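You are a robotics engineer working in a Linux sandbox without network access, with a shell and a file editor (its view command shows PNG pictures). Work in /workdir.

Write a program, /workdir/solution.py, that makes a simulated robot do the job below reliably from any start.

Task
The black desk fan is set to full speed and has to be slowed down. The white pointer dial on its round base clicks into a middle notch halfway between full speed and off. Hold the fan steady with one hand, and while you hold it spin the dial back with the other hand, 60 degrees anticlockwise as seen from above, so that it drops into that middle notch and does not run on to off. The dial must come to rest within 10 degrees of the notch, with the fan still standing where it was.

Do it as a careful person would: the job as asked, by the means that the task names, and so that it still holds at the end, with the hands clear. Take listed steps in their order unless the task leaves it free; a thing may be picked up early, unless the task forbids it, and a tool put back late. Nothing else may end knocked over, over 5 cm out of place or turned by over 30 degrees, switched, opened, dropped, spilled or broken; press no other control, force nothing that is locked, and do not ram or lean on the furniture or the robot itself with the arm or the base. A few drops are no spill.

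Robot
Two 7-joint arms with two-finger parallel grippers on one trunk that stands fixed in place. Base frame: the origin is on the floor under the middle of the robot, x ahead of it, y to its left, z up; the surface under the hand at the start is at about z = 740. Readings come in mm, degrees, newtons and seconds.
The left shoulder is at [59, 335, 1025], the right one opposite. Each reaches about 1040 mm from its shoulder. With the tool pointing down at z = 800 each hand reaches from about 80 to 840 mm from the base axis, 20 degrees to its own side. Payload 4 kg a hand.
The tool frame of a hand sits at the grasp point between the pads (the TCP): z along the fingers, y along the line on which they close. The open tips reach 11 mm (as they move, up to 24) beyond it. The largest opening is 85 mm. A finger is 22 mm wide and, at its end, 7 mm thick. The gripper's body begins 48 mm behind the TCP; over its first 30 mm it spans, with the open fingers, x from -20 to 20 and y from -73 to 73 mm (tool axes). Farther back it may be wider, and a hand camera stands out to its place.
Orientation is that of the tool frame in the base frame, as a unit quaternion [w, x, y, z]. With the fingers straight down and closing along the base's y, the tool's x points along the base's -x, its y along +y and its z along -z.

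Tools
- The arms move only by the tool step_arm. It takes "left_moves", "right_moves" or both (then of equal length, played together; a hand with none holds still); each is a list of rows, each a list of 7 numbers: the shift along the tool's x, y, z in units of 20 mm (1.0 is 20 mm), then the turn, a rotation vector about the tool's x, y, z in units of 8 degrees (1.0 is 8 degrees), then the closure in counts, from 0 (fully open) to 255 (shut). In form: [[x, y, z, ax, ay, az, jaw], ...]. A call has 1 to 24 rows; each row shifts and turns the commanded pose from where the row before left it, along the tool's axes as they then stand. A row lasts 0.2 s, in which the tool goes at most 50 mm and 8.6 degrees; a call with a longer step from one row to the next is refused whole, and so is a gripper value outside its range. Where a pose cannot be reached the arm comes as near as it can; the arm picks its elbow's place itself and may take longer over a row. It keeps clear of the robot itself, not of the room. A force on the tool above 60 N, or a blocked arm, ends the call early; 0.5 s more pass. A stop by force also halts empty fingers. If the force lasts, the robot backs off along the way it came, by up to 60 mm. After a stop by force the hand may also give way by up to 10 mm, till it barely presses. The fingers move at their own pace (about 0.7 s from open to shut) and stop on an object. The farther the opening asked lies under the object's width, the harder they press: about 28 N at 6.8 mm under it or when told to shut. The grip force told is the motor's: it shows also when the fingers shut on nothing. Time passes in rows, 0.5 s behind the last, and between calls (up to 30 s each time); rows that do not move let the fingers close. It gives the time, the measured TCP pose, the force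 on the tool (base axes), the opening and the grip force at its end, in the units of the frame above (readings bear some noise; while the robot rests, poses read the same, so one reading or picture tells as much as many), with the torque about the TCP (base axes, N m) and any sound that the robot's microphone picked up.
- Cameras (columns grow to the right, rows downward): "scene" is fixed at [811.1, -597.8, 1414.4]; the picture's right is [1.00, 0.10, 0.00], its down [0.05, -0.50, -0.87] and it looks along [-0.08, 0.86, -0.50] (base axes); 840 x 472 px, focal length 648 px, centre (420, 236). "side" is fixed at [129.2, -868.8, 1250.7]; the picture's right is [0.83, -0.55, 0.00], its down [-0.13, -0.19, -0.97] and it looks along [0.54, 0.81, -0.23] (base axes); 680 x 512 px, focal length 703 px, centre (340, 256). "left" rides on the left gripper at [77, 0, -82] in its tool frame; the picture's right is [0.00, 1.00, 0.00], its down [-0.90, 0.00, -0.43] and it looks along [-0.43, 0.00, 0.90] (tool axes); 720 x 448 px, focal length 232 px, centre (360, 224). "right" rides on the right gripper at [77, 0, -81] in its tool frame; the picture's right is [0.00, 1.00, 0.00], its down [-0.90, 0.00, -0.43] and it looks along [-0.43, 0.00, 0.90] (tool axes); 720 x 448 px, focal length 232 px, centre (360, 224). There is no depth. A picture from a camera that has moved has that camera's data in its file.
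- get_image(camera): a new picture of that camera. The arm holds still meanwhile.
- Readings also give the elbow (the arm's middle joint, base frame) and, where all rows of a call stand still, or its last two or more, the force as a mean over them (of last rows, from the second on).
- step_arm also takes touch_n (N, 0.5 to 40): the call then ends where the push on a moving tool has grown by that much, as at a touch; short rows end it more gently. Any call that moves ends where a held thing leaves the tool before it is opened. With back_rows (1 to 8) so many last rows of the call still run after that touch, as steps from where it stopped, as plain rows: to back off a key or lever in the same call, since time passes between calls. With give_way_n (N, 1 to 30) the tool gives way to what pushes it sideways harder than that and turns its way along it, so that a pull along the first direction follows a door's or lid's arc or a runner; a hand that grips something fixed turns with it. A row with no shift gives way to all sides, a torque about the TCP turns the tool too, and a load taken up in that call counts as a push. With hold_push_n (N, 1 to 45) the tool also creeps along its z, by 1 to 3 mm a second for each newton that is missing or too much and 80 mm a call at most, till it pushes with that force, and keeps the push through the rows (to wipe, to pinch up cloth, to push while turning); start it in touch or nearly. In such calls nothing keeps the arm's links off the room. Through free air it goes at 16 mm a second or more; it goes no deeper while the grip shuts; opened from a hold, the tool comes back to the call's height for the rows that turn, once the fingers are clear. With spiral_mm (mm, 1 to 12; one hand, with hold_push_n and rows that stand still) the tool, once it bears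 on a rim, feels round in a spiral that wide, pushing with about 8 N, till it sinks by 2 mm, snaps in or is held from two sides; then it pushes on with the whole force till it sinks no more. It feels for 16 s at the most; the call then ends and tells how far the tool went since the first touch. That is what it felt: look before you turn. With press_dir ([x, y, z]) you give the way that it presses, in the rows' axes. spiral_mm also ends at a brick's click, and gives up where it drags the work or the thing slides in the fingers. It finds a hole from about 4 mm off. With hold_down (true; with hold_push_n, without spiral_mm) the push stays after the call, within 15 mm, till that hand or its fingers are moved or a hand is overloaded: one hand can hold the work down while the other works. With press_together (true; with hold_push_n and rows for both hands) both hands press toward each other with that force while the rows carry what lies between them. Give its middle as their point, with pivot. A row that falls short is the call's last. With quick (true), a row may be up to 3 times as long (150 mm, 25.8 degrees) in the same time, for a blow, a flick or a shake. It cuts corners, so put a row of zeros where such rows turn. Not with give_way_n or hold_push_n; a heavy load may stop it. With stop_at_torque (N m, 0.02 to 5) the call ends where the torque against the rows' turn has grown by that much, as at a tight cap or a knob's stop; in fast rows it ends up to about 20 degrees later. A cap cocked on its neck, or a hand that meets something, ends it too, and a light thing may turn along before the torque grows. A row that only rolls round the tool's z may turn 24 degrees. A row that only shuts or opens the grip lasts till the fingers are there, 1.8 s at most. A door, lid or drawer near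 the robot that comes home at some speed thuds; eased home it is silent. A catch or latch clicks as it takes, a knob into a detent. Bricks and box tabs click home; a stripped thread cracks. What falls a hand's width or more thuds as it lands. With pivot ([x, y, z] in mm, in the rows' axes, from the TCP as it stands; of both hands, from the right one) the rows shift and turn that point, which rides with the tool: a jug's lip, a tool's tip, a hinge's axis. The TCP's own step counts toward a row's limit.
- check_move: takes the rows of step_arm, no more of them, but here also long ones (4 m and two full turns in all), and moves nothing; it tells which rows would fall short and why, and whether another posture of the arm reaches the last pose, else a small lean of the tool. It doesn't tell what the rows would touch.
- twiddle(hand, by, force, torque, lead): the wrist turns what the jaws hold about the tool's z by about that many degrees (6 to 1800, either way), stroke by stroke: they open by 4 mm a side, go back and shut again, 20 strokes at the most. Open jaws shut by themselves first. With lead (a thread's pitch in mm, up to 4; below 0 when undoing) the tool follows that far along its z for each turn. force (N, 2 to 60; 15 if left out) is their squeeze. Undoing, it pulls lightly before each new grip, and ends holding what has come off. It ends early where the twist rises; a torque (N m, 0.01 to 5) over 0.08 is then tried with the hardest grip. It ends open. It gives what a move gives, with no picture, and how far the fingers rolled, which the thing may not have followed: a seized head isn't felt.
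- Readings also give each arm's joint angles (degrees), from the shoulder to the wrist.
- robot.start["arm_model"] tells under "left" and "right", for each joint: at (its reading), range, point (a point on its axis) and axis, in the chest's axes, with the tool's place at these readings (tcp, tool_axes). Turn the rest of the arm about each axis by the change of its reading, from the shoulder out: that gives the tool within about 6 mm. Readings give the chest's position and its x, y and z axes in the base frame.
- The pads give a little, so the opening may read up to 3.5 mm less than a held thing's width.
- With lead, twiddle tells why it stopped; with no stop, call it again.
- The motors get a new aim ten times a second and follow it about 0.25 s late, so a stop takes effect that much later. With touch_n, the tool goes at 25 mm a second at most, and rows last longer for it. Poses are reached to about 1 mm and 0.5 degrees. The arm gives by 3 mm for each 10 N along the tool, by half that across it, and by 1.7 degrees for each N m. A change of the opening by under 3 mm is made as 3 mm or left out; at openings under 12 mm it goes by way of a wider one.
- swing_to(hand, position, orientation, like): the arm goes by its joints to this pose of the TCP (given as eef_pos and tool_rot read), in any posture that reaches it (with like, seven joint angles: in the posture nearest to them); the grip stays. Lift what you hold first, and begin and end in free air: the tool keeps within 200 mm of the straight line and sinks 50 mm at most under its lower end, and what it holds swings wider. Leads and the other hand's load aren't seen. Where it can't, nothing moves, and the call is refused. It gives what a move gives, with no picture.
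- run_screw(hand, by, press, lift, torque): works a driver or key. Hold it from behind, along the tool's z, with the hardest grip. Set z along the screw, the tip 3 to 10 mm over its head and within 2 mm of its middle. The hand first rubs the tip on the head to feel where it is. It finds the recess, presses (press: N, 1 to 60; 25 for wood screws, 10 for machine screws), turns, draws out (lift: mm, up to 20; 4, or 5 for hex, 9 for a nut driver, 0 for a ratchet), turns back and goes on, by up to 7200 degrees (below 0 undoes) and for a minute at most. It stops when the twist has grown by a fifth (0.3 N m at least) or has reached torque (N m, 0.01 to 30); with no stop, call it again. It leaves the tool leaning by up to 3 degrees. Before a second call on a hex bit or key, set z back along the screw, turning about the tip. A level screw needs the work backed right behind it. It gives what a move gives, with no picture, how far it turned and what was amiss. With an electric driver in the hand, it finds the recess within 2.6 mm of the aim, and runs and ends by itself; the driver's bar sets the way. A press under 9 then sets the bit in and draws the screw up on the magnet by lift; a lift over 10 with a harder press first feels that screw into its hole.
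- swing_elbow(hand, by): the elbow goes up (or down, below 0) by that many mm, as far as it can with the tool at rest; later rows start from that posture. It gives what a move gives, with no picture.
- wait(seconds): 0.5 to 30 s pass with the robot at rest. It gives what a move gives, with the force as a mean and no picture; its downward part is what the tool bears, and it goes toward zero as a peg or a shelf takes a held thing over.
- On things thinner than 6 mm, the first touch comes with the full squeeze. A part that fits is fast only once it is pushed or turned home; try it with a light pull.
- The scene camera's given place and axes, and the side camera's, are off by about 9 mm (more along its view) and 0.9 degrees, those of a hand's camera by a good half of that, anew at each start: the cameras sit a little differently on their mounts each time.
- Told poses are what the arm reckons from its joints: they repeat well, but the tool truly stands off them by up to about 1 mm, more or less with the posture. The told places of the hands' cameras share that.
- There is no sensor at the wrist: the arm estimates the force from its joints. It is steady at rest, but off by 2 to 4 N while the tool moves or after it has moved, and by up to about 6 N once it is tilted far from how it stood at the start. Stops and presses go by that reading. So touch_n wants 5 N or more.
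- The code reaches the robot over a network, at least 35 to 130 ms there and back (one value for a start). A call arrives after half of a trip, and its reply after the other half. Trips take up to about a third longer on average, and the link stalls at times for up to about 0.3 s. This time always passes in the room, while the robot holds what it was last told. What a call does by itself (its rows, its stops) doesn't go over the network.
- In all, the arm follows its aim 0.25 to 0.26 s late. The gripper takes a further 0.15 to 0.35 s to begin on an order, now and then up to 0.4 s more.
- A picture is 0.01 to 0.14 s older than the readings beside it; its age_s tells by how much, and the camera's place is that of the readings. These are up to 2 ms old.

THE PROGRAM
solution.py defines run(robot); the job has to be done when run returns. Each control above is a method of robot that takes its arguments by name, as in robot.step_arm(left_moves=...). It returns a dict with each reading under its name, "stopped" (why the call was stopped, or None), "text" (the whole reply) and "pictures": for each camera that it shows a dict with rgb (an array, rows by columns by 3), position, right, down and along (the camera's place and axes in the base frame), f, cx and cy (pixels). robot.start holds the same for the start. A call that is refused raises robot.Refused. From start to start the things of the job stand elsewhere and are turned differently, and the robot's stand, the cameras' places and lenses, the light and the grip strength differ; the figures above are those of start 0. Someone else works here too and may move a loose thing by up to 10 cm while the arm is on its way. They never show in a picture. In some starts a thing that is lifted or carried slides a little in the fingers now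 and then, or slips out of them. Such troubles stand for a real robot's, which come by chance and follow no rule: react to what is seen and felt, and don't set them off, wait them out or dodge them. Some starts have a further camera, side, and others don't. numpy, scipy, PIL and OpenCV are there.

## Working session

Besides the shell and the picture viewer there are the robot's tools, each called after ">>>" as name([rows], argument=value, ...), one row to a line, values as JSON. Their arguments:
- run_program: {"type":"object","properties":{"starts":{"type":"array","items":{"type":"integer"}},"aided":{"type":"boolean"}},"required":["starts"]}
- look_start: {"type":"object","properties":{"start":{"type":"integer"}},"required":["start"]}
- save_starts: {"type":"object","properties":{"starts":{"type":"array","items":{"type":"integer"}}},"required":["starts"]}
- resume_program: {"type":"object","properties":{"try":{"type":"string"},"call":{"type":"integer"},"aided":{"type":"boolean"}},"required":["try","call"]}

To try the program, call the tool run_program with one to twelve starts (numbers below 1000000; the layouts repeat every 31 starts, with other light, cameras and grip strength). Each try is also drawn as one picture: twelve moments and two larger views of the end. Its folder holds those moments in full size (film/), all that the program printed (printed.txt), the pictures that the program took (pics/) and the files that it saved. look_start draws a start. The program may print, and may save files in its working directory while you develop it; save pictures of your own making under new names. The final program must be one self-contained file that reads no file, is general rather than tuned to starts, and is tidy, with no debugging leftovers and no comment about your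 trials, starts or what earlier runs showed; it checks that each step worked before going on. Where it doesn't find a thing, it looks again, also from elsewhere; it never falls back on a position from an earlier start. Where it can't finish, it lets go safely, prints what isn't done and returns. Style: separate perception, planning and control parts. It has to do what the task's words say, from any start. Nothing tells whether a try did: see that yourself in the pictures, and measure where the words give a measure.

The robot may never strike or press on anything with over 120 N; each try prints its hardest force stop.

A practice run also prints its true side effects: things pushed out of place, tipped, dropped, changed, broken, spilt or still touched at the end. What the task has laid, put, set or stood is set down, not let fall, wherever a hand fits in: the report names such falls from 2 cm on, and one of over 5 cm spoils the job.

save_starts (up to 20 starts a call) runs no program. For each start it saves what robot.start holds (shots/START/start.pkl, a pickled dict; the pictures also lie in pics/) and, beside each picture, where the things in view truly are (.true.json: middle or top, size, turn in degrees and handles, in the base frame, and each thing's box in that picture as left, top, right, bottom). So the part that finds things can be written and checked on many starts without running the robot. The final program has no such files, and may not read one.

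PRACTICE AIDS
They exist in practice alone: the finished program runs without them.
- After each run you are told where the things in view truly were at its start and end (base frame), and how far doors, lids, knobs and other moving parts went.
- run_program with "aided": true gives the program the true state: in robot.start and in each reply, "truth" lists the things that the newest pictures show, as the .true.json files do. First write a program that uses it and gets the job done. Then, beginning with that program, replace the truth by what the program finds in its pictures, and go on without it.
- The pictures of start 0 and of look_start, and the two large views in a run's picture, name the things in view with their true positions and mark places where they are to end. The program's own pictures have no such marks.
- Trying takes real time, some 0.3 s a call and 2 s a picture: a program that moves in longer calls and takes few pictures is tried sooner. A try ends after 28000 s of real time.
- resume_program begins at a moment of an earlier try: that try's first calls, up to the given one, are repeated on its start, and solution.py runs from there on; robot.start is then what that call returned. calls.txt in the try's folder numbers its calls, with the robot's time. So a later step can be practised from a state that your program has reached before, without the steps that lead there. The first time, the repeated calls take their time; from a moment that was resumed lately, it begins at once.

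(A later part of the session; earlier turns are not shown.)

View /workdir/view/h1.png

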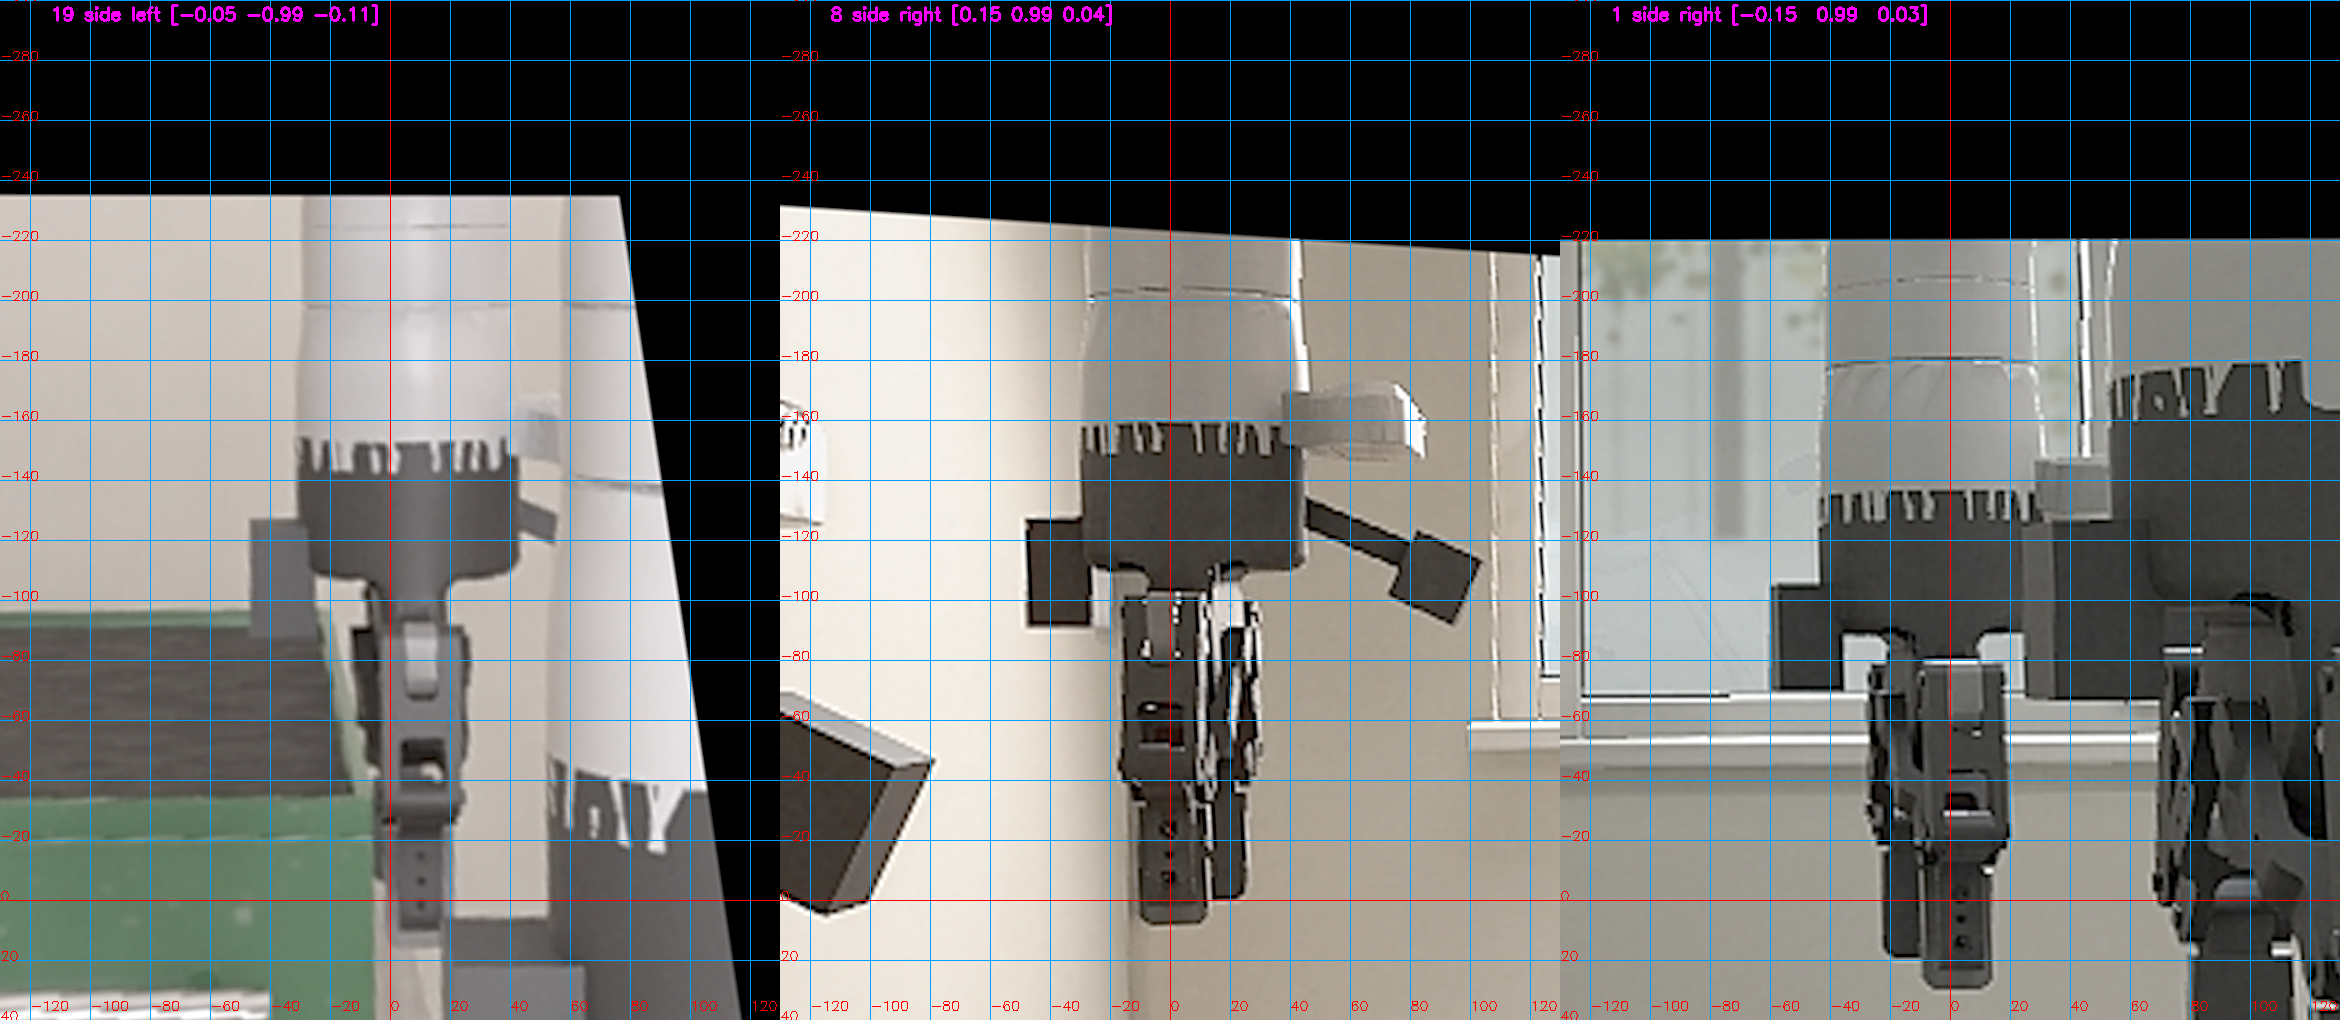

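```bash
cd /workdir; cat > tools_fan.py <<'E'
import pickle, json, numpy as np, sys, cv2
def proj(p,X):
    d=np.asarray(X,float)-p['position']; z=d@p['along']
    return p['cx']+p['f']*(d@p['right'])/z, p['cy']+p['f']*(d@p['down'])/z, z
def truth(s):
    t=json.load(open(f'shots/{s}/pics/000_scene.true.json'))['things']
    f=[x for x in t if x['name']=='desk fan'][0]
    return np.array(f['handles'][0][:2]+[740.]), np.radians(f['yaw']-90)
L=[]
for s in range(31):
    d=pickle.load(open(f'shots/{s}/start.pkl','rb')); c,a=truth(s)
    R=np.array([[np.cos(a),-np.sin(a),0],[np.sin(a),np.cos(a),0],[0,0,1]])
    for cam in ('scene','side'):
        p=d['pictures'][cam]; v=R.T@(p['position']-c-[0,0,200]); n=np.linalg.norm(v)
        L.append((s,cam,v/n,n/p['f'],R,c,p))
def warp(b,axis,off=0):
    s,cam,v,n,R,t,p=b; K=2.5
    a,z=np.meshgrid(np.arange(-150,150,1/K),np.arange(420,-20,-1/K))
    X=t+a[...,None]*R[:,axis]+z[...,None]*R[:,2]+off*R[:,0]
    u,w,_=proj(p,X)
    im=cv2.remap(p['rgb'],(u-.5).astype('f4'),(w-.5).astype('f4'),cv2.INTER_CUBIC)
    im=(255*(im/255.)**.6).astype('u1')
    for k in range(-140,141,20):
        x=int((k+150)*K); cv2.line(im,(x,0),(x,1100),(255,0,0) if k==0 else (0,160,255),1); cv2.putText(im,str(k),(x,1090),0,.45,(255,0,0))
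    for k in range(0,421,20):
        y=int((420-k)*K); cv2.line(im,(0,y),(780,y),(255,0,0) if k==0 else (0,160,255),1); cv2.putText(im,str(k),(0,y),0,.45,(255,0,0))
    cv2.putText(im,f'{s} {cam} {np.round(v,2)}',(50,20),0,.6,(255,0,255),2)
    return im
A=sorted(L,key=lambda b:-abs(b[2][1]))[:6]
B=sorted(L,key=lambda b:-abs(b[2][0]))[:6]
for b in A+B: print(b[:4])
cv2.imwrite('view/h1.png',np.hstack([warp(b,0) for b in A[:2]]+[warp(B[0],1)])[...,::-1])
E
python3 tools_fan.py
python3 - <<'E'
import json,pickle,numpy as np
for s in range(31):
    d=pickle.load(open(f'/workdir/shots/{s}/start.pkl','rb'))
    th={}
    for c in d['pictures']:
        for x in json.load(open(f'/workdir/shots/{s}/pics/000_{c}.true.json'))['things']: th[x['name']]=x
    print(s,[(x['centre'][:2],x['yaw']) for n,x in sorted(th.items()) if n.endswith('fan vane')], d['left_tool_rot'], d['chest position'])
E
```

```text
(1, 'scene', array([0.03860286, 0.96809604, 0.24758811]), np.float64(1.1685842845236323))
(0, 'side', array([0.10078926, 0.96131528, 0.25634832]), np.float64(1.72309178232484))
(23, 'side', array([-0.02223196,  0.95955628,  0.28063763]), np.float64(1.205033819699913))
(29, 'side', array([-0.20851757, -0.94677241,  0.24523955]), np.float64(2.1883868084453537))
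(1, 'side', array([ 0.21285715, -0.94594117,  0.2447185 ]), np.float64(1.0898423396820147))
(13, 'side', array([ 0.21724799, -0.93591741,  0.27723983]), np.float64(1.1471177578478682))
(25, 'side', array([ 0.96009928, -0.00941835,  0.27950075]), np.float64(1.1449595814906053))
(8, 'scene', array([-0.9333659 , -0.28380754,  0.21973025]), np.float64(1.2304077673223257))
(24, 'side', array([ 0.92340939, -0.33893302,  0.18010969]), np.float64(1.1563736157926126))
(16, 'side', array([0.92265199, 0.33098668, 0.19789168]), np.float64(1.698312342008097))
(4, 'side', array([ 0.87687476, -0.43832319,  0.19739156]), np.float64(1.1818915505488217))
(11, 'side', array([-0.86735304, -0.37076955,  0.332007  ]), np.float64(2.8364211605135092))
0 [([453.0, -380.0], -92.0), ([710.0, -380.0], -90.0), ([589.0, -380.0], -89.0)] [0.0, 0.0, 1.0, 0.0] [-0.1, -0.0, 1024.8]
1 [([503.0, -380.0], -92.0), ([760.0, -380.0], -90.0), ([639.0, -380.0], -89.0)] [0.001, -0.001, 1.0, 0.0] [0.0, 0.1, 1025.0]
2 [([453.0, -430.0], -92.0), ([710.0, -430.0], -90.0), ([589.0, -430.0], -89.0)] [0.001, 0.0, 1.0, 0.0] [0.1, -0.1, 1025.0]
3 [([453.0, -380.0], -92.0), ([589.0, -380.0], -89.0)] [0.0, 0.0, 1.0, 0.0] [-0.3, 0.0, 1024.8]
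4 [([403.0, -330.0], -92.0), ([660.0, -330.0], -90.0), ([539.0, -330.0], -89.0)] [0.0, 0.0, 1.0, 0.0] [0.1, 0.0, 1024.8]
5 [([453.0, -430.0], -92.0)] [0.0, 0.0, 1.0, 0.0] [0.1, -0.1, 1025.0]
6 [([453.0, -330.0], -92.0), ([710.0, -330.0], -90.0), ([589.0, -330.0], -89.0)] [0.0, 0.0, 1.0, 0.0] [-0.1, 0.1, 1024.7]
7 [([503.0, -430.0], -92.0), ([639.0, -430.0], -89.0)] [0.0, 0.0, 1.0, 0.0] [-0.2, 0.0, 1024.8]
8 [([403.0, -330.0], -92.0), ([660.0, -330.0], -90.0), ([539.0, -330.0], -89.0)] [0.0, 0.0, 1.0, 0.0] [-0.1, 0.0, 1024.7]
9 [([503.0, -380.0], -92.0), ([760.0, -380.0], -90.0), ([639.0, -380.0], -89.0)] [0.0, 0.0, 1.0, 0.0] [-0.3, -0.1, 1025.0]
10 [([403.0, -430.0], -92.0), ([660.0, -430.0], -90.0), ([539.0, -430.0], -89.0)] [0.0, 0.0, 1.0, 0.0] [0.2, -0.0, 1024.9]
11 [([453.0, -380.0], -92.0), ([710.0, -380.0], -90.0), ([589.0, -380.0], -89.0)] [0.001, -0.001, 1.0, 0.0] [0.0, -0.0, 1024.8]
12 [([453.0, -380.0], -92.0), ([589.0, -380.0], -89.0)] [0.0, 0.0, 1.0, 0.0] [-0.1, -0.0, 1024.7]
13 [([503.0, -430.0], -92.0)] [0.0, 0.0, 1.0, 0.0] [-0.0, 0.1, 1024.8]
14 [([453.0, -380.0], -92.0), ([589.0, -380.0], -89.0)] [0.0, 0.001, 1.0, -0.001] [0.0, -0.0, 1024.9]
15 [([453.0, -380.0], -92.0), ([710.0, -380.0], -90.0), ([589.0, -380.0], -89.0)] [0.001, 0.0, 1.0, 0.0] [-0.0, 0.1, 1024.9]
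16 [([453.0, -330.0], -92.0), ([710.0, -330.0], -90.0), ([589.0, -330.0], -89.0)] [0.0, 0.0, 1.0, 0.001] [-0.1, 0.1, 1024.8]
17 [([503.0, -380.0], -92.0), ([639.0, -380.0], -89.0)] [0.0, 0.0, 1.0, 0.0] [-0.1, -0.1, 1024.9]
18 [([503.0, -380.0], -92.0), ([760.0, -380.0], -90.0), ([639.0, -380.0], -89.0)] [0.0, 0.0, 1.0, 0.0] [-0.1, 0.1, 1024.7]
19 [([453.0, -380.0], -92.0), ([710.0, -380.0], -90.0), ([589.0, -380.0], -89.0)] [0.001, 0.0, 1.0, -0.002] [-0.0, -0.0, 1024.9]
20 [([403.0, -330.0], -92.0), ([660.0, -330.0], -90.0), ([539.0, -330.0], -89.0)] [0.0, 0.0, 1.0, 0.0] [-0.2, -0.0, 1024.7]
21 [([403.0, -330.0], -92.0), ([660.0, -330.0], -90.0), ([539.0, -330.0], -89.0)] [0.001, -0.001, 1.0, 0.0] [0.0, 0.1, 1024.6]
22 [([453.0, -380.0], -92.0), ([710.0, -380.0], -90.0), ([589.0, -380.0], -89.0)] [0.002, 0.001, 1.0, 0.001] [0.0, -0.0, 1024.7]
23 [([503.0, -330.0], -92.0), ([639.0, -330.0], -89.0)] [0.0, 0.0, 1.0, 0.0] [0.0, -0.0, 1024.9]
24 [([453.0, -330.0], -92.0), ([589.0, -330.0], -89.0)] [0.001, 0.001, 1.0, 0.0] [-0.0, -0.2, 1024.7]
25 [([503.0, -380.0], -92.0), ([760.0, -380.0], -90.0), ([639.0, -380.0], -89.0)] [0.001, -0.002, 1.0, -0.001] [0.0, 0.0, 1024.8]
26 [([503.0, -330.0], -92.0), ([639.0, -330.0], -89.0)] [0.0, 0.0, 1.0, 0.0] [-0.1, -0.0, 1024.7]
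27 [] [0.0, 0.001, 1.0, 0.0] [0.2, -0.0, 1024.8]
28 [([503.0, -380.0], -92.0), ([639.0, -380.0], -89.0)] [0.001, 0.0, 1.0, 0.0] [0.1, 0.0, 1024.8]
29 [([403.0, -380.0], -92.0), ([660.0, -380.0], -90.0), ([539.0, -380.0], -89.0)] [0.0, 0.0, 1.0, 0.0] [-0.0, -0.1, 1024.9]
30 [([403.0, -330.0], -92.0), ([660.0, -330.0], -90.0), ([539.0, -330.0], -89.0)] [0.001, 0.001, 1.0, 0.0] [0.1, -0.1, 1024.8]
```

View /workdir/view/h1.png

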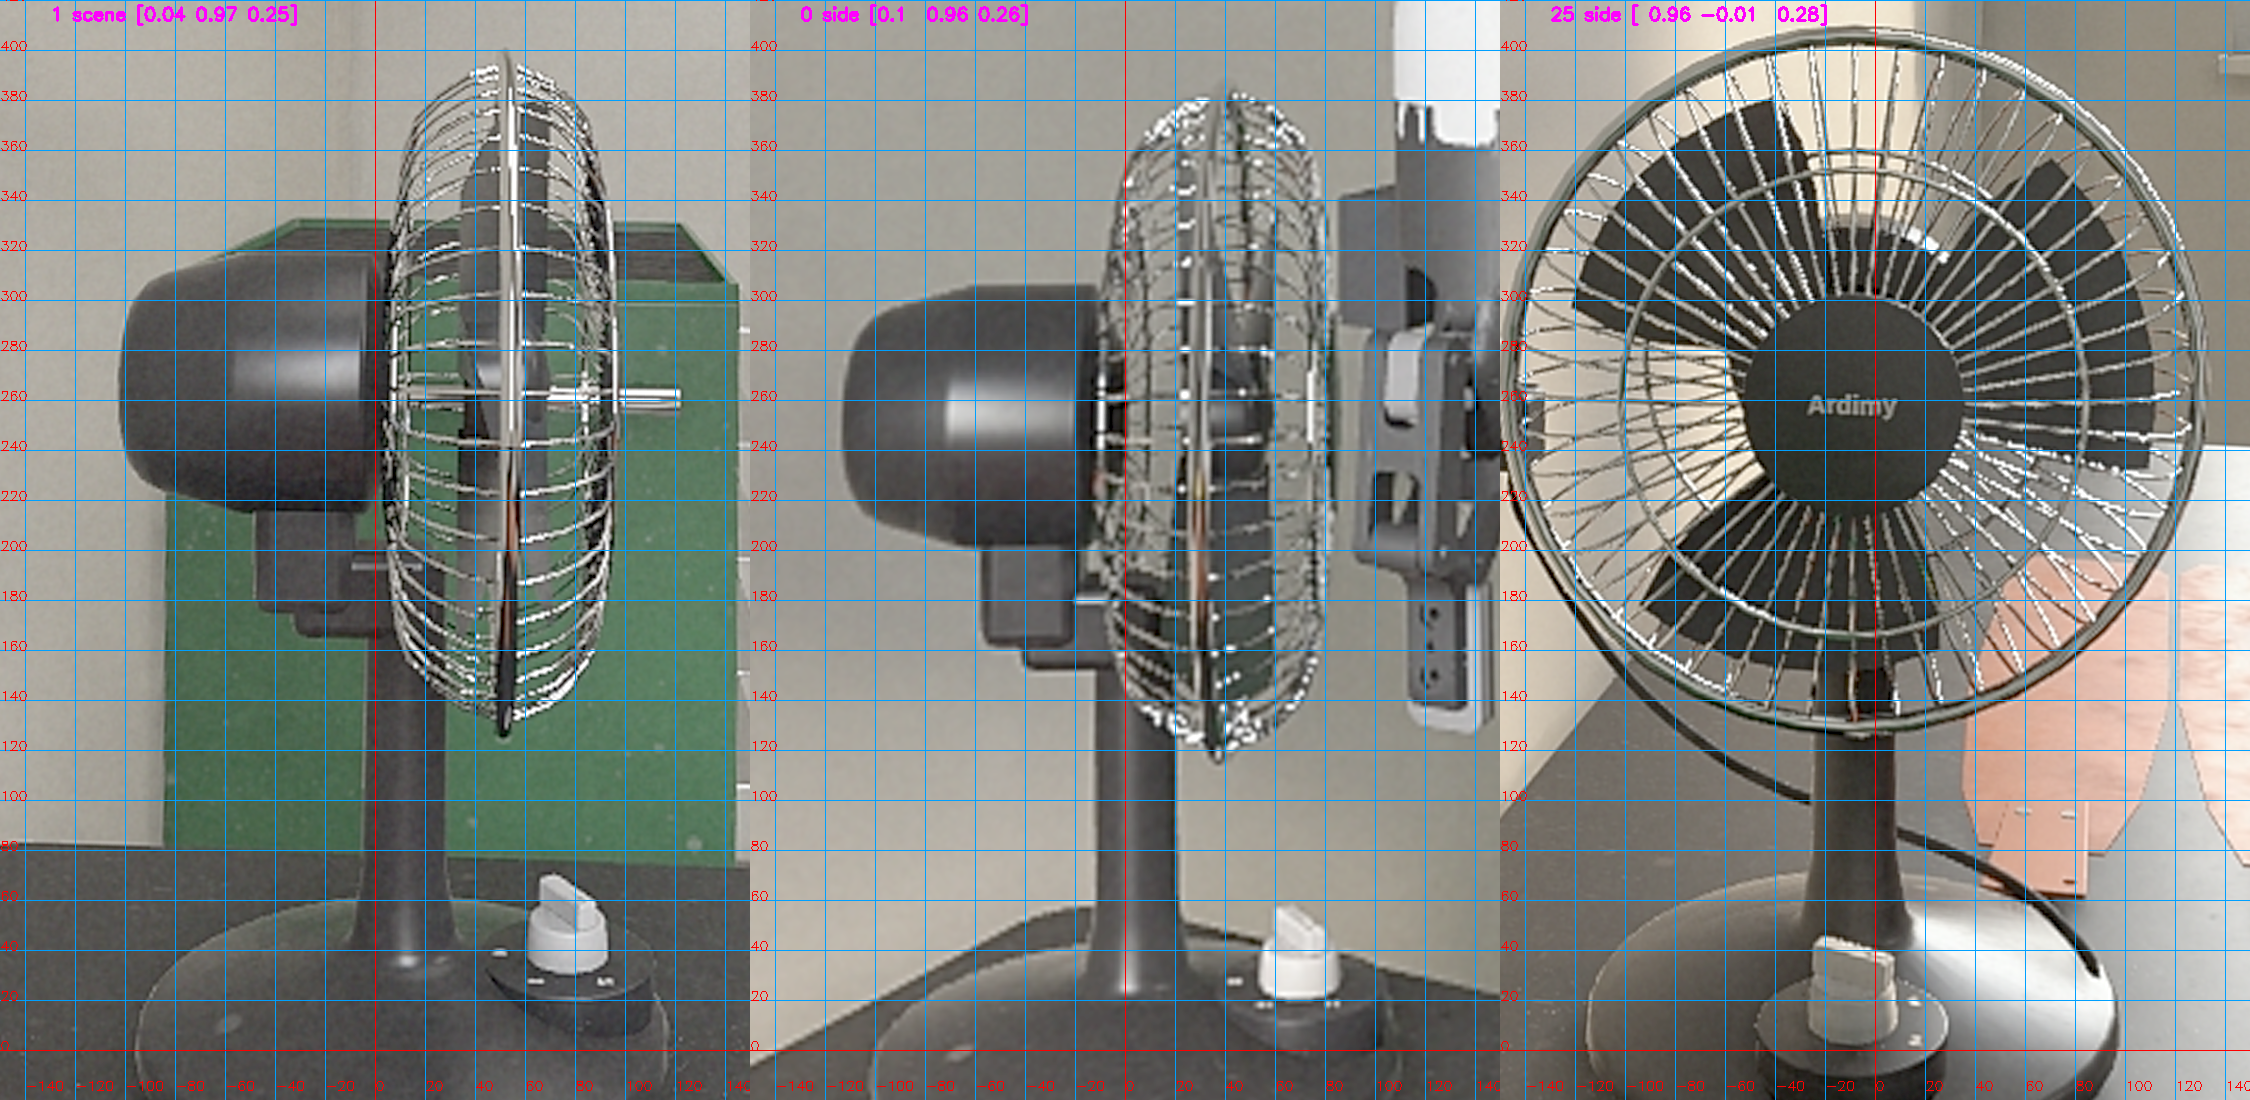

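```bash
cd /workdir; cat > solution.py <<'E'
import numpy as np, pickle
from scipy.spatial.transform import Rotation as Ro
def pose(r,h):
    q=r[h+'_tool_rot']; return np.array(r[h+'_eef_pos']), Ro.from_quat([*q[1:],q[0]]).as_matrix()
def rows_to(p0,R0,p1,R1,jaw,step=40,turn=8):
    rv=Ro.from_matrix(R0.T@R1).as_rotvec()
    n=int(max(1,np.ceil(np.linalg.norm(p1-p0)/step),np.ceil(np.degrees(np.linalg.norm(rv))/turn)))
    rows=[]
    for i in range(n):
        R=R0@Ro.from_rotvec(rv*i/n).as_matrix()
        rows.append([*(R.T@(p1-p0)/n/20),*(np.degrees(rv)/n/8),jaw])
    return [[float(x) for x in r] for r in rows]
def aim(psi,theta,up=True):
    a,t=np.radians([psi,theta])
    z=-np.array([np.cos(a)*np.cos(t),np.sin(a)*np.cos(t),np.sin(t)])
    x=np.array([-np.cos(a)*np.sin(t),-np.sin(a)*np.sin(t),np.cos(t)])*(1 if up else -1)
    return np.column_stack([x,np.cross(z,x),z])
def run(robot):
    S={'r':robot.start}; shots=[]
    def go(h,p,R,jaw=0):
        rows=rows_to(*pose(S['r'],h),np.array(p,float),R,jaw)
        for i in range(0,len(rows),24):
            S['r']=robot.step_arm(**{h+'_moves':rows[i:i+24]})
        r=S['r']; p1,R1=pose(r,h)
        print(h,np.round(p1-p,1),np.round(np.degrees(Ro.from_matrix(R1.T@R).as_rotvec()),1),r['stopped'],r[h+'_joint angles'],r[h+'_elbow'],r[h+'_opening'],list(r['pictures']),r['clock'])
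    def shot(c):
        r=robot.get_image(camera=c); shots.append((c,{k:v for k,v in r.items()},{k:v for k,v in S['r'].items() if k!='pictures'}))
    D=np.diag([-1.,1,-1])
    go('right',[600,-330,960],D); print(S['r']['text']); shot('scene'); print(shots[-1][1]['text'], list(shots[-1][1]))
    for a,j in ((45,0),(90,0),(90,160),(135,160),(180,160),(270,100)):
        go('right',[600,-330,960],Ro.from_euler('z',a,degrees=True).as_matrix()@D,j); shot('scene')
    print(robot.check_move(right_moves=[[0,0,-3,0,5,0,0]]))
    pickle.dump(shots,open('shots.pkl','wb'))
E
```

```text
(no output)
```

>>> run_program(starts=[1], aided=true)

```text
start 1: the program ran to its end; ended at 13 s after 15 calls; force stops 0; side effects: none; picture: runs/003_start1/film.png
truly, at the start (base frame, mm): desk fan middle [792.0, 26.0, 939.0], turned -93.0 degrees; desk fan speed dial middle [722.0, 30.0, 787.0], turned to 120.0 degrees (shut 0.0, open 120.0); desk fan vanes middle [750.0, 28.0, 1005.0], turned to 47650.0 degrees (shut 0.0, open 180.0); dusty fan vane middle [503.0, -380.0, 742.0], turned -92.0 degrees; rust-spotted fan vane middle [639.0, -380.0, 742.0], turned -89.0 degrees; plain brown fan vane middle [760.0, -380.0, 742.0], turned -90.0 degrees
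truly, at the end (base frame, mm): desk fan middle [792.0, 26.0, 939.0], turned -93.0 degrees; desk fan speed dial middle [722.0, 30.0, 787.0], turned to 120.0 degrees (shut 0.0, open 120.0); rust-spotted fan vane middle [639.0, -380.0, 742.0], turned -89.0 degrees; dusty fan vane middle [503.0, -380.0, 742.0], turned -92.0 degrees; plain brown fan vane middle [760.0, -380.0, 742.0], turned -90.0 degrees; desk fan vanes middle [750.0, 28.0, 1005.0], turned to 101460.1 degrees (shut 0.0, open 180.0); desk fan cord middle [926.0, -131.0, 780.0]
truly, parts that move: desk fan speed dial turns from 0 (shut) to 120 (open) degrees: 120 at the start, 120 to 120 on the way, 120 at the end; desk fan vanes turns from 0 (shut) to 180 (open) degrees: 47650 at the start, 47650 to 101460 on the way, 101460 at the end
ment: [0.2, -0.02, 0.01]
right_opening: 85.2
right_finger_force: 0.0
right_joint angles: [-19.5, 40.3, -37.4, 72.2, 24.1, 75.3, 162.8]
right_elbow: [311.9, -426.0, 1348.0]
right joints allow a turn about the tool's z of: [360.0, -30.0]
chest position: [0.0, 0.1, 1025.0]
chest axes: [[1.0, -0.0001, 0.0], [0.0001, 1.0, 0.0], [0.0, 0.0, 1.0]]
taken ['stopped', 'text', 'taken', 'truth', 'pictures']
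right [-1.4  1.  -0.5] [ 0.   0.3 -1.4] None [-28.3, 77.8, -115.1, 72.6, 85.0, 117.0, 175.4] [414.1, -537.0, 1118.8] 85.2 [] 4.3
right [-2.7  1.2 -0.5] [ -0.1   0.1 -46. ] None [-28.3, 77.7, -114.9, 72.8, 84.8, 117.0, 175.7] [413.8, -537.0, 1120.2] 85.2 [] 5.2
right [-3.   1.9 -0.5] [ -0.6   0.2 -45.8] None [-28.5, 77.7, -114.9, 73.6, 84.8, 116.7, 175.2] [413.4, -538.1, 1119.9] 31.6 [] 6.8
right [-3.6  2.2 -1.1] [ -0.7   0.  -90.3] None [-28.3, 78.3, -115.9, 73.8, 85.7, 117.5, 175.4] [415.0, -536.9, 1115.9] 31.6 [] 7.7
right [-4.9  3.1 -1.4] [  -0.7   -0.3 -135.3] None [-28.2, 78.3, -115.9, 74.1, 85.5, 117.5, 175.1] [415.0, -536.9, 1115.9] 31.6 [] 8.5
right [0.  0.  0.4] [-0.1  0.2  0.2] None [-31.6, 58.3, -81.3, 71.6, 57.5, 92.8, 51.9] [356.1, -525.1, 1251.0] 51.6 [] 12.6
{'stopped': None, 'text': 'every row is in reach', 'every row is in reach': '', 'truth': [{'name': 'desk fan', 'centre': [792.0, 26.0, 939.0], 'size': [268.0, 220.0, 399.0], 'yaw': -93.0, 'tilt': 0, 'foot_top_z': [740.0, 1139.0], 'handles': [[787.0, 26.0, 877.0]]}, {'name': 'desk fan speed dial', 'centre': [722.0, 30.0, 787.0], 'handles': [[722.0, 30.0, 786.0]], 'moves': 'turns', 'axis': [0.0, 0.0, -1.0], 'pivot': [722.0, 30.0, 776.0], 'now': 120.0, 'shut_open': [0.0, 120.0]}, {'name': 'rust-spotted fan vane', 'centre': [639.0, -380.0, 742.0], 'size': [520.0, 116.0, 5.0], 'yaw': -89.0, 'tilt': 0, 'foot_top_z': [740.0, 745.0]}, {'name': 'dusty fan vane', 'centre': [503.0, -380.0, 742.0], 'size': [520.0, 116.0, 5.0], 'yaw': -92.0, 'tilt': 0, 'foot_top_z': [740.0, 745.0]}, {'name': 'plain brown fan vane', 'centre': [760.0, -380.0, 742.0], 'size': [520.0, 116.0, 5.0], 'yaw': -90.0, 'tilt': 0, 'foot_top_z': [740.0, 745.0]}, {'name': 'desk fan vanes', 'centre': [750.0, 28.0, 1005.0], 'moves': 'turns', 'axis':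 [1.0, -0.06, 0.0], 'pivot': [777.0, 26.0, 1005.0], 'now': 101291.6, 'shut_open': [0.0, 180.0]}, {'name': 'desk fan cord', 'centre': [926.0, -131.0, 780.0], 'corners': [[1026.0, -178.0, 894.0], [782.0, -62.0, 752.0], [784.0, -76.0, 748.0], [1026.0, -180.0, 900.0]], 'top_z': 900.0}], 'pictures': {}}
```

```bash
cd /workdir; ls -R runs/003_start1 | head -60; cat runs/003_start1/calls.txt; head -c 2500 runs/003_start1/printed.txt; sed -i 's/((45,0),(90,0),(90,160),(135,160),(180,160),(270,100))/((-10,0),(-55,0),(-100,0),(-100,160),(-190,160),(-280,100))/' solution.py
```

```text
runs/003_start1:
calls.txt
film
film.png
pics
printed.txt
shots.pkl
solution.py

runs/003_start1/film:
00_0s.png
01_2s.png
02_2s.png
03_4s.png
04_5s.png
05_7s.png
06_7s.png
07_8s.png
08_9s.png
09_13s.png
10_13s.png
11_13s.png

runs/003_start1/pics:
000_left.json
000_left.png
000_right.json
000_right.png
000_scene.json
000_scene.png
000_side.json
000_side.png
002_scene.json
002_scene.png
004_scene.json
004_scene.png
006_scene.json
006_scene.png
008_scene.json
008_scene.png
010_scene.json
010_scene.png
012_scene.json
012_scene.png
014_scene.json
014_scene.png
1 2.1 s step_arm
2 2.1 s get_image
3 4.3 s step_arm
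4 4.4 s get_image
5 5.2 s step_arm
6 5.2 s get_image
7 6.8 s step_arm
8 6.8 s get_image
9 7.7 s step_arm
10 7.7 s get_image
11 8.5 s step_arm
12 8.6 s get_image
13 12.6 s step_arm
14 12.6 s get_image
15 12.7 s check_move
right [ 0.2 -0.6  0.3] [-0.1 -0.1  0.1] None [-19.5, 40.3, -37.4, 72.2, 24.1, 75.3, 162.8] [311.9, -426.0, 1348.0] 85.2 [] 2.1
clock: 2.1
left_eef_pos: [502.9, 207.1, 1040.4]
left_tool_rot: [0.001, 0.0, 1.0, 0.0]
left_contact_force: [0.1, -0.2, 0.0]
left_moment: [0.06, 0.03, 0.03]
left_opening: 85.2
left_finger_force: 0.1
left_joint angles: [-13.9, 28.2, -47.6, 80.0, 20.8, 80.7, 146.4]
left_elbow: [247.0, 384.1, 1398.0]
right_eef_pos: [600.2, -330.6, 960.3]
right_tool_rot: [-0.001, -0.001, 1.0, -0.001]
right_contact_force: [-0.8, 0.0, -1.3]
right_moment: [0.2, -0.02, 0.01]
right_opening: 85.2
right_finger_force: 0.0
right_joint angles: [-19.5, 40.3, -37.4, 72.2, 24.1, 75.3, 162.8]
right_elbow: [311.9, -426.0, 1348.0]
right joints allow a turn about the tool's z of: [360.0, -30.0]
chest position: [0.0, 0.1, 1025.0]
chest axes: [[1.0, -0.0001, 0.0], [0.0001, 1.0, 0.0], [0.0, 0.0, 1.0]]
taken ['stopped', 'text', 'taken', 'truth', 'pictures']
right [-1.4  1.  -0.5] [ 0.   0.3 -1.4] None [-28.3, 77.8, -115.1, 72.6, 85.0, 117.0, 175.4] [414.1, -537.0, 1118.8] 85.2 [] 4.3
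right [-2.7  1.2 -0.5] [ -0.1   0.1 -46. ] None [-28.3, 77.7, -114.9, 72.8, 84.8, 117.0, 175.7] [413.8, -537.0, 1120.2] 85.2 [] 5.2
right [-3.   1.9 -0.5] [ -0.6   0.2 -45.8] None [-28.5, 77.7, -114.9, 73.6, 84.8, 116.7, 175.2] [413.4, -538.1, 1119.9] 31.6 [] 6.8
right [-3.6  2.2 -1.1] [ -0.7   0.  -90.3] None [-28.3, 78.3, -115.9, 73.8, 85.7, 117.5, 175.4] [415.0, -536.9, 1115.9] 31.6 [] 7.7
right [-4.9  3.1 -1.4] [  -0.7   -0.3 -135.3] None [-28.2, 78.3, -115.9, 74.1, 85.5, 117.5, 175.1] [415.0, -536.9, 1115.9] 31.6 [] 8.5
right [0.  0.  0.4] [-0.1  0.2  0.2] None [-31.6, 58.3, -81.3, 71.6, 57.5, 92.8, 51.9] [356.1, -525.1, 1251.0] 51.6 [] 12.6
{'stopped': None, 'text': 'every row is in reach', 'every row is in reach': '', 'truth': [{'name': 'desk fan', 'centre': [792.0, 26.0, 939.0], 'size': [268.0, 220.0, 399.0], 'yaw': -93.0, 'tilt': 0, 'foot_top_z': [740.0, 1139.0], 'handles': [[787.0, 26.0, 877.0]]}, {'name': 'desk fan speed dial', 'centre': [722.0, 30.0, 787.0], 'handles': [[722.0, 30.0, 786.0]], 'moves': 'turns', 'axis': [0.0, 0.0, -1.0], 'pivot': [722.0, 30.0, 776.0], 'now': 120.0, 'shut_open': [0.0, 120.0]}, {'name': 'rust-spotted fan vane', 'centre': [639.0, -380.0, 742.0], 'size': [520.0, 116.0, 5.0], 'yaw': -89.0, 'tilt': 0, 'foot_top_z': [740.0, 745.0]}, {'name': 'dusty fan vane', 'centre': [503.0, -380.0, 742.0], 'size': [520.0, 116.0, 5.0], 'yaw': -92.0, 'tilt': 0, 'foot_top_z':
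```

>>> run_program(starts=[1], aided=true)

```text
start 1: the program ran to its end; ended at 15 s after 15 calls; force stops 0; side effects: none; picture: runs/004_start1/film.png
truly, at the start (base frame, mm): desk fan middle [792.0, 26.0, 939.0], turned -93.0 degrees; desk fan speed dial middle [722.0, 30.0, 787.0], turned to 120.0 degrees (shut 0.0, open 120.0); desk fan vanes middle [750.0, 28.0, 1005.0], turned to 47650.0 degrees (shut 0.0, open 180.0); dusty fan vane middle [503.0, -380.0, 742.0], turned -92.0 degrees; rust-spotted fan vane middle [639.0, -380.0, 742.0], turned -89.0 degrees; plain brown fan vane middle [760.0, -380.0, 742.0], turned -90.0 degrees
truly, at the end (base frame, mm): desk fan middle [792.0, 26.0, 939.0], turned -93.0 degrees; desk fan speed dial middle [722.0, 30.0, 787.0], turned to 120.0 degrees (shut 0.0, open 120.0); rust-spotted fan vane middle [639.0, -380.0, 742.0], turned -89.0 degrees; dusty fan vane middle [503.0, -380.0, 742.0], turned -92.0 degrees; plain brown fan vane middle [760.0, -380.0, 742.0], turned -90.0 degrees; desk fan vanes middle [750.0, 28.0, 1005.0], turned to 108915.5 degrees (shut 0.0, open 180.0); desk fan cord middle [926.0, -131.0, 780.0]
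truly, parts that move: desk fan speed dial turns from 0 (shut) to 120 (open) degrees: 120 at the start, 120 to 120 on the way, 120 at the end; desk fan vanes turns from 0 (shut) to 180 (open) degrees: 47650 at the start, 47650 to 108916 on the way, 108916 at the end
ntact_force: [-1.4, -0.4, -1.0]
right_moment: [0.27, -0.13, 0.06]
right_opening: 85.2
right_finger_force: 0.0
right_joint angles: [-19.7, 40.3, -37.5, 72.4, 23.9, 75.0, 162.9]
right_elbow: [310.9, -427.0, 1348.0]
right joints allow a turn about the tool's z of: [360.0, -30.0]
chest position: [0.0, -0.0, 1025.0]
chest axes: [[1.0, 0.0, 0.0], [0.0, 1.0, 0.0], [0.0, 0.0, 1.0]]
taken ['stopped', 'text', 'taken', 'truth', 'pictures']
right [-0.4  0.3 -0.4] [-0.1 -0.2  0. ] None [-18.3, 39.8, -35.0, 72.3, 22.4, 74.8, 153.8] [311.1, -420.0, 1349.8] 85.2 [] 3.0
right [-0.2 -0.5  0.5] [ 0.1  0.5 -0.5] None [-13.1, 37.2, -24.1, 73.1, 15.4, 72.5, 113.4] [303.8, -393.0, 1362.2] 85.2 [] 5.0
right [0.4 1.2 0.4] [-0.3 -0.1  0.2] None [-7.6, 36.2, -13.7, 72.6, 8.3, 72.4, 74.1] [305.4, -368.1, 1364.9] 85.2 [] 6.8
right [ 0.2 -0.4 -0.4] [ 0.3 -0.2  0.3] None [-7.9, 35.8, -13.8, 73.4, 8.3, 71.4, 74.3] [302.0, -368.9, 1366.9] 31.6 [] 8.2
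right [ 0.7 -0.6 -0.6] [ 0.2 -0.  -0.2] None [4.3, 35.2, 7.8, 73.4, -4.5, 71.7, -6.6] [302.8, -316.8, 1367.9] 31.6 [] 11.3
right [-0.5  0.8  1.3] [ 0.1  0.2 -0.3] None [15.7, 36.6, 29.0, 74.1, -17.7, 73.8, -86.9] [305.0, -267.0, 1361.1] 51.6 [] 14.3
{'stopped': None, 'text': 'every row is in reach', 'every row is in reach': '', 'truth': [{'name': 'desk fan', 'centre': [792.0, 26.0, 939.0], 'size': [268.0, 220.0, 399.0], 'yaw': -93.0, 'tilt': 0, 'foot_top_z': [740.0, 1139.0], 'handles': [[787.0, 26.0, 877.0]]}, {'name': 'desk fan speed dial', 'centre': [722.0, 30.0, 787.0], 'handles': [[722.0, 30.0, 786.0]], 'moves': 'turns', 'axis': [0.0, 0.0, -1.0], 'pivot': [722.0, 30.0, 776.0], 'now': 120.0, 'shut_open': [0.0, 120.0]}, {'name': 'rust-spotted fan vane', 'centre': [639.0, -380.0, 742.0], 'size': [520.0, 116.0, 5.0], 'yaw': -89.0, 'tilt': 0, 'foot_top_z': [740.0, 745.0]}, {'name': 'dusty fan vane', 'centre': [503.0, -380.0, 742.0], 'size': [520.0, 116.0, 5.0], 'yaw': -92.0, 'tilt': 0, 'foot_top_z': [740.0, 745.0]}, {'name': 'plain brown fan vane', 'centre': [760.0, -380.0, 742.0], 'size': [520.0, 116.0, 5.0], 'yaw': -90.0, 'tilt': 0, 'foot_top_z': [740.0, 745.0]}, {'name': 'desk fan vanes', 'centre': [750.0, 28.0, 1005.0], 'moves': 'turns', 'axis': [1.0, -0.06, 0.0], 'pivot': [777.0, 26.0, 1005.0], 'now': 108789.2, 'shut_open': [0.0, 180.0]}, {'name': 'desk fan cord', 'centre': [926.0, -131.0, 780.0], 'corners': [[1026.0, -178.0, 894.0], [782.0, -62.0, 752.0], [784.0, -76.0, 748.0], [1026.0, -180.0, 900.0]], 'top_z': 900.0}], 'pictures': {}}
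```

```bash
cd /workdir; cat > tools_hand2.py <<'E'
import pickle, json, numpy as np, sys, cv2
from scipy.spatial.transform import Rotation as Ro
def proj(p,X):
    d=np.asarray(X,float)-p['position']; z=d@p['along']
    return p['cx']+p['f']*(d@p['right'])/z, p['cy']+p['f']*(d@p['down'])/z, z
sh=pickle.load(open('runs/004_start1/shots.pkl','rb'))
ims=[]
for c,r,d in sh:
    p=r['pictures'][c]; h='right'
    q=d[h+'_tool_rot']; R=Ro.from_quat([*q[1:],q[0]]).as_matrix(); t=np.array(d[h+'_eef_pos'])
    v=R.T@(p['position']-(t-R[:,2]*110)); n=np.linalg.norm(v); v/=n
    axis=0 if abs(v[1])>abs(v[0]) else 1
    a,z=np.meshgrid(np.arange(-110,110,1/3),np.arange(-220,40,1/3))
    X=t+a[...,None]*R[:,axis]+z[...,None]*R[:,2]
    u,w,_=proj(p,X)
    im=cv2.remap(p['rgb'],(u-.5).astype('f4'),(w-.5).astype('f4'),cv2.INTER_CUBIC)
    im=(255*(im/255.)**.6).astype('u1')
    for k in range(-100,101,20):
        cv2.line(im,((k+110)*3,0),((k+110)*3,1020),(255,0,0) if k==0 else (0,160,255),1); cv2.putText(im,str(k),((k+110)*3,770),0,.45,(255,0,0))
    for k in range(-220,41,20):
        cv2.line(im,(0,(k+220)*3),(780,(k+220)*3),(255,0,0) if k==0 else (0,160,255),1); cv2.putText(im,str(k),(0,(k+220)*3),0,.45,(255,0,0))
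    cv2.putText(im,f'{axis} {np.round(v,2)} {n:.0f}',(50,20),0,.6,(255,0,255),2)
    ims.append(im)
cv2.imwrite('view/h1.png',np.vstack([np.hstack([ims[i] for i in (0,1,3)]),np.hstack([ims[i] for i in (4,5,6)])])[...,::-1])
E
python3 tools_hand2.py
```

```text
(no output)
```

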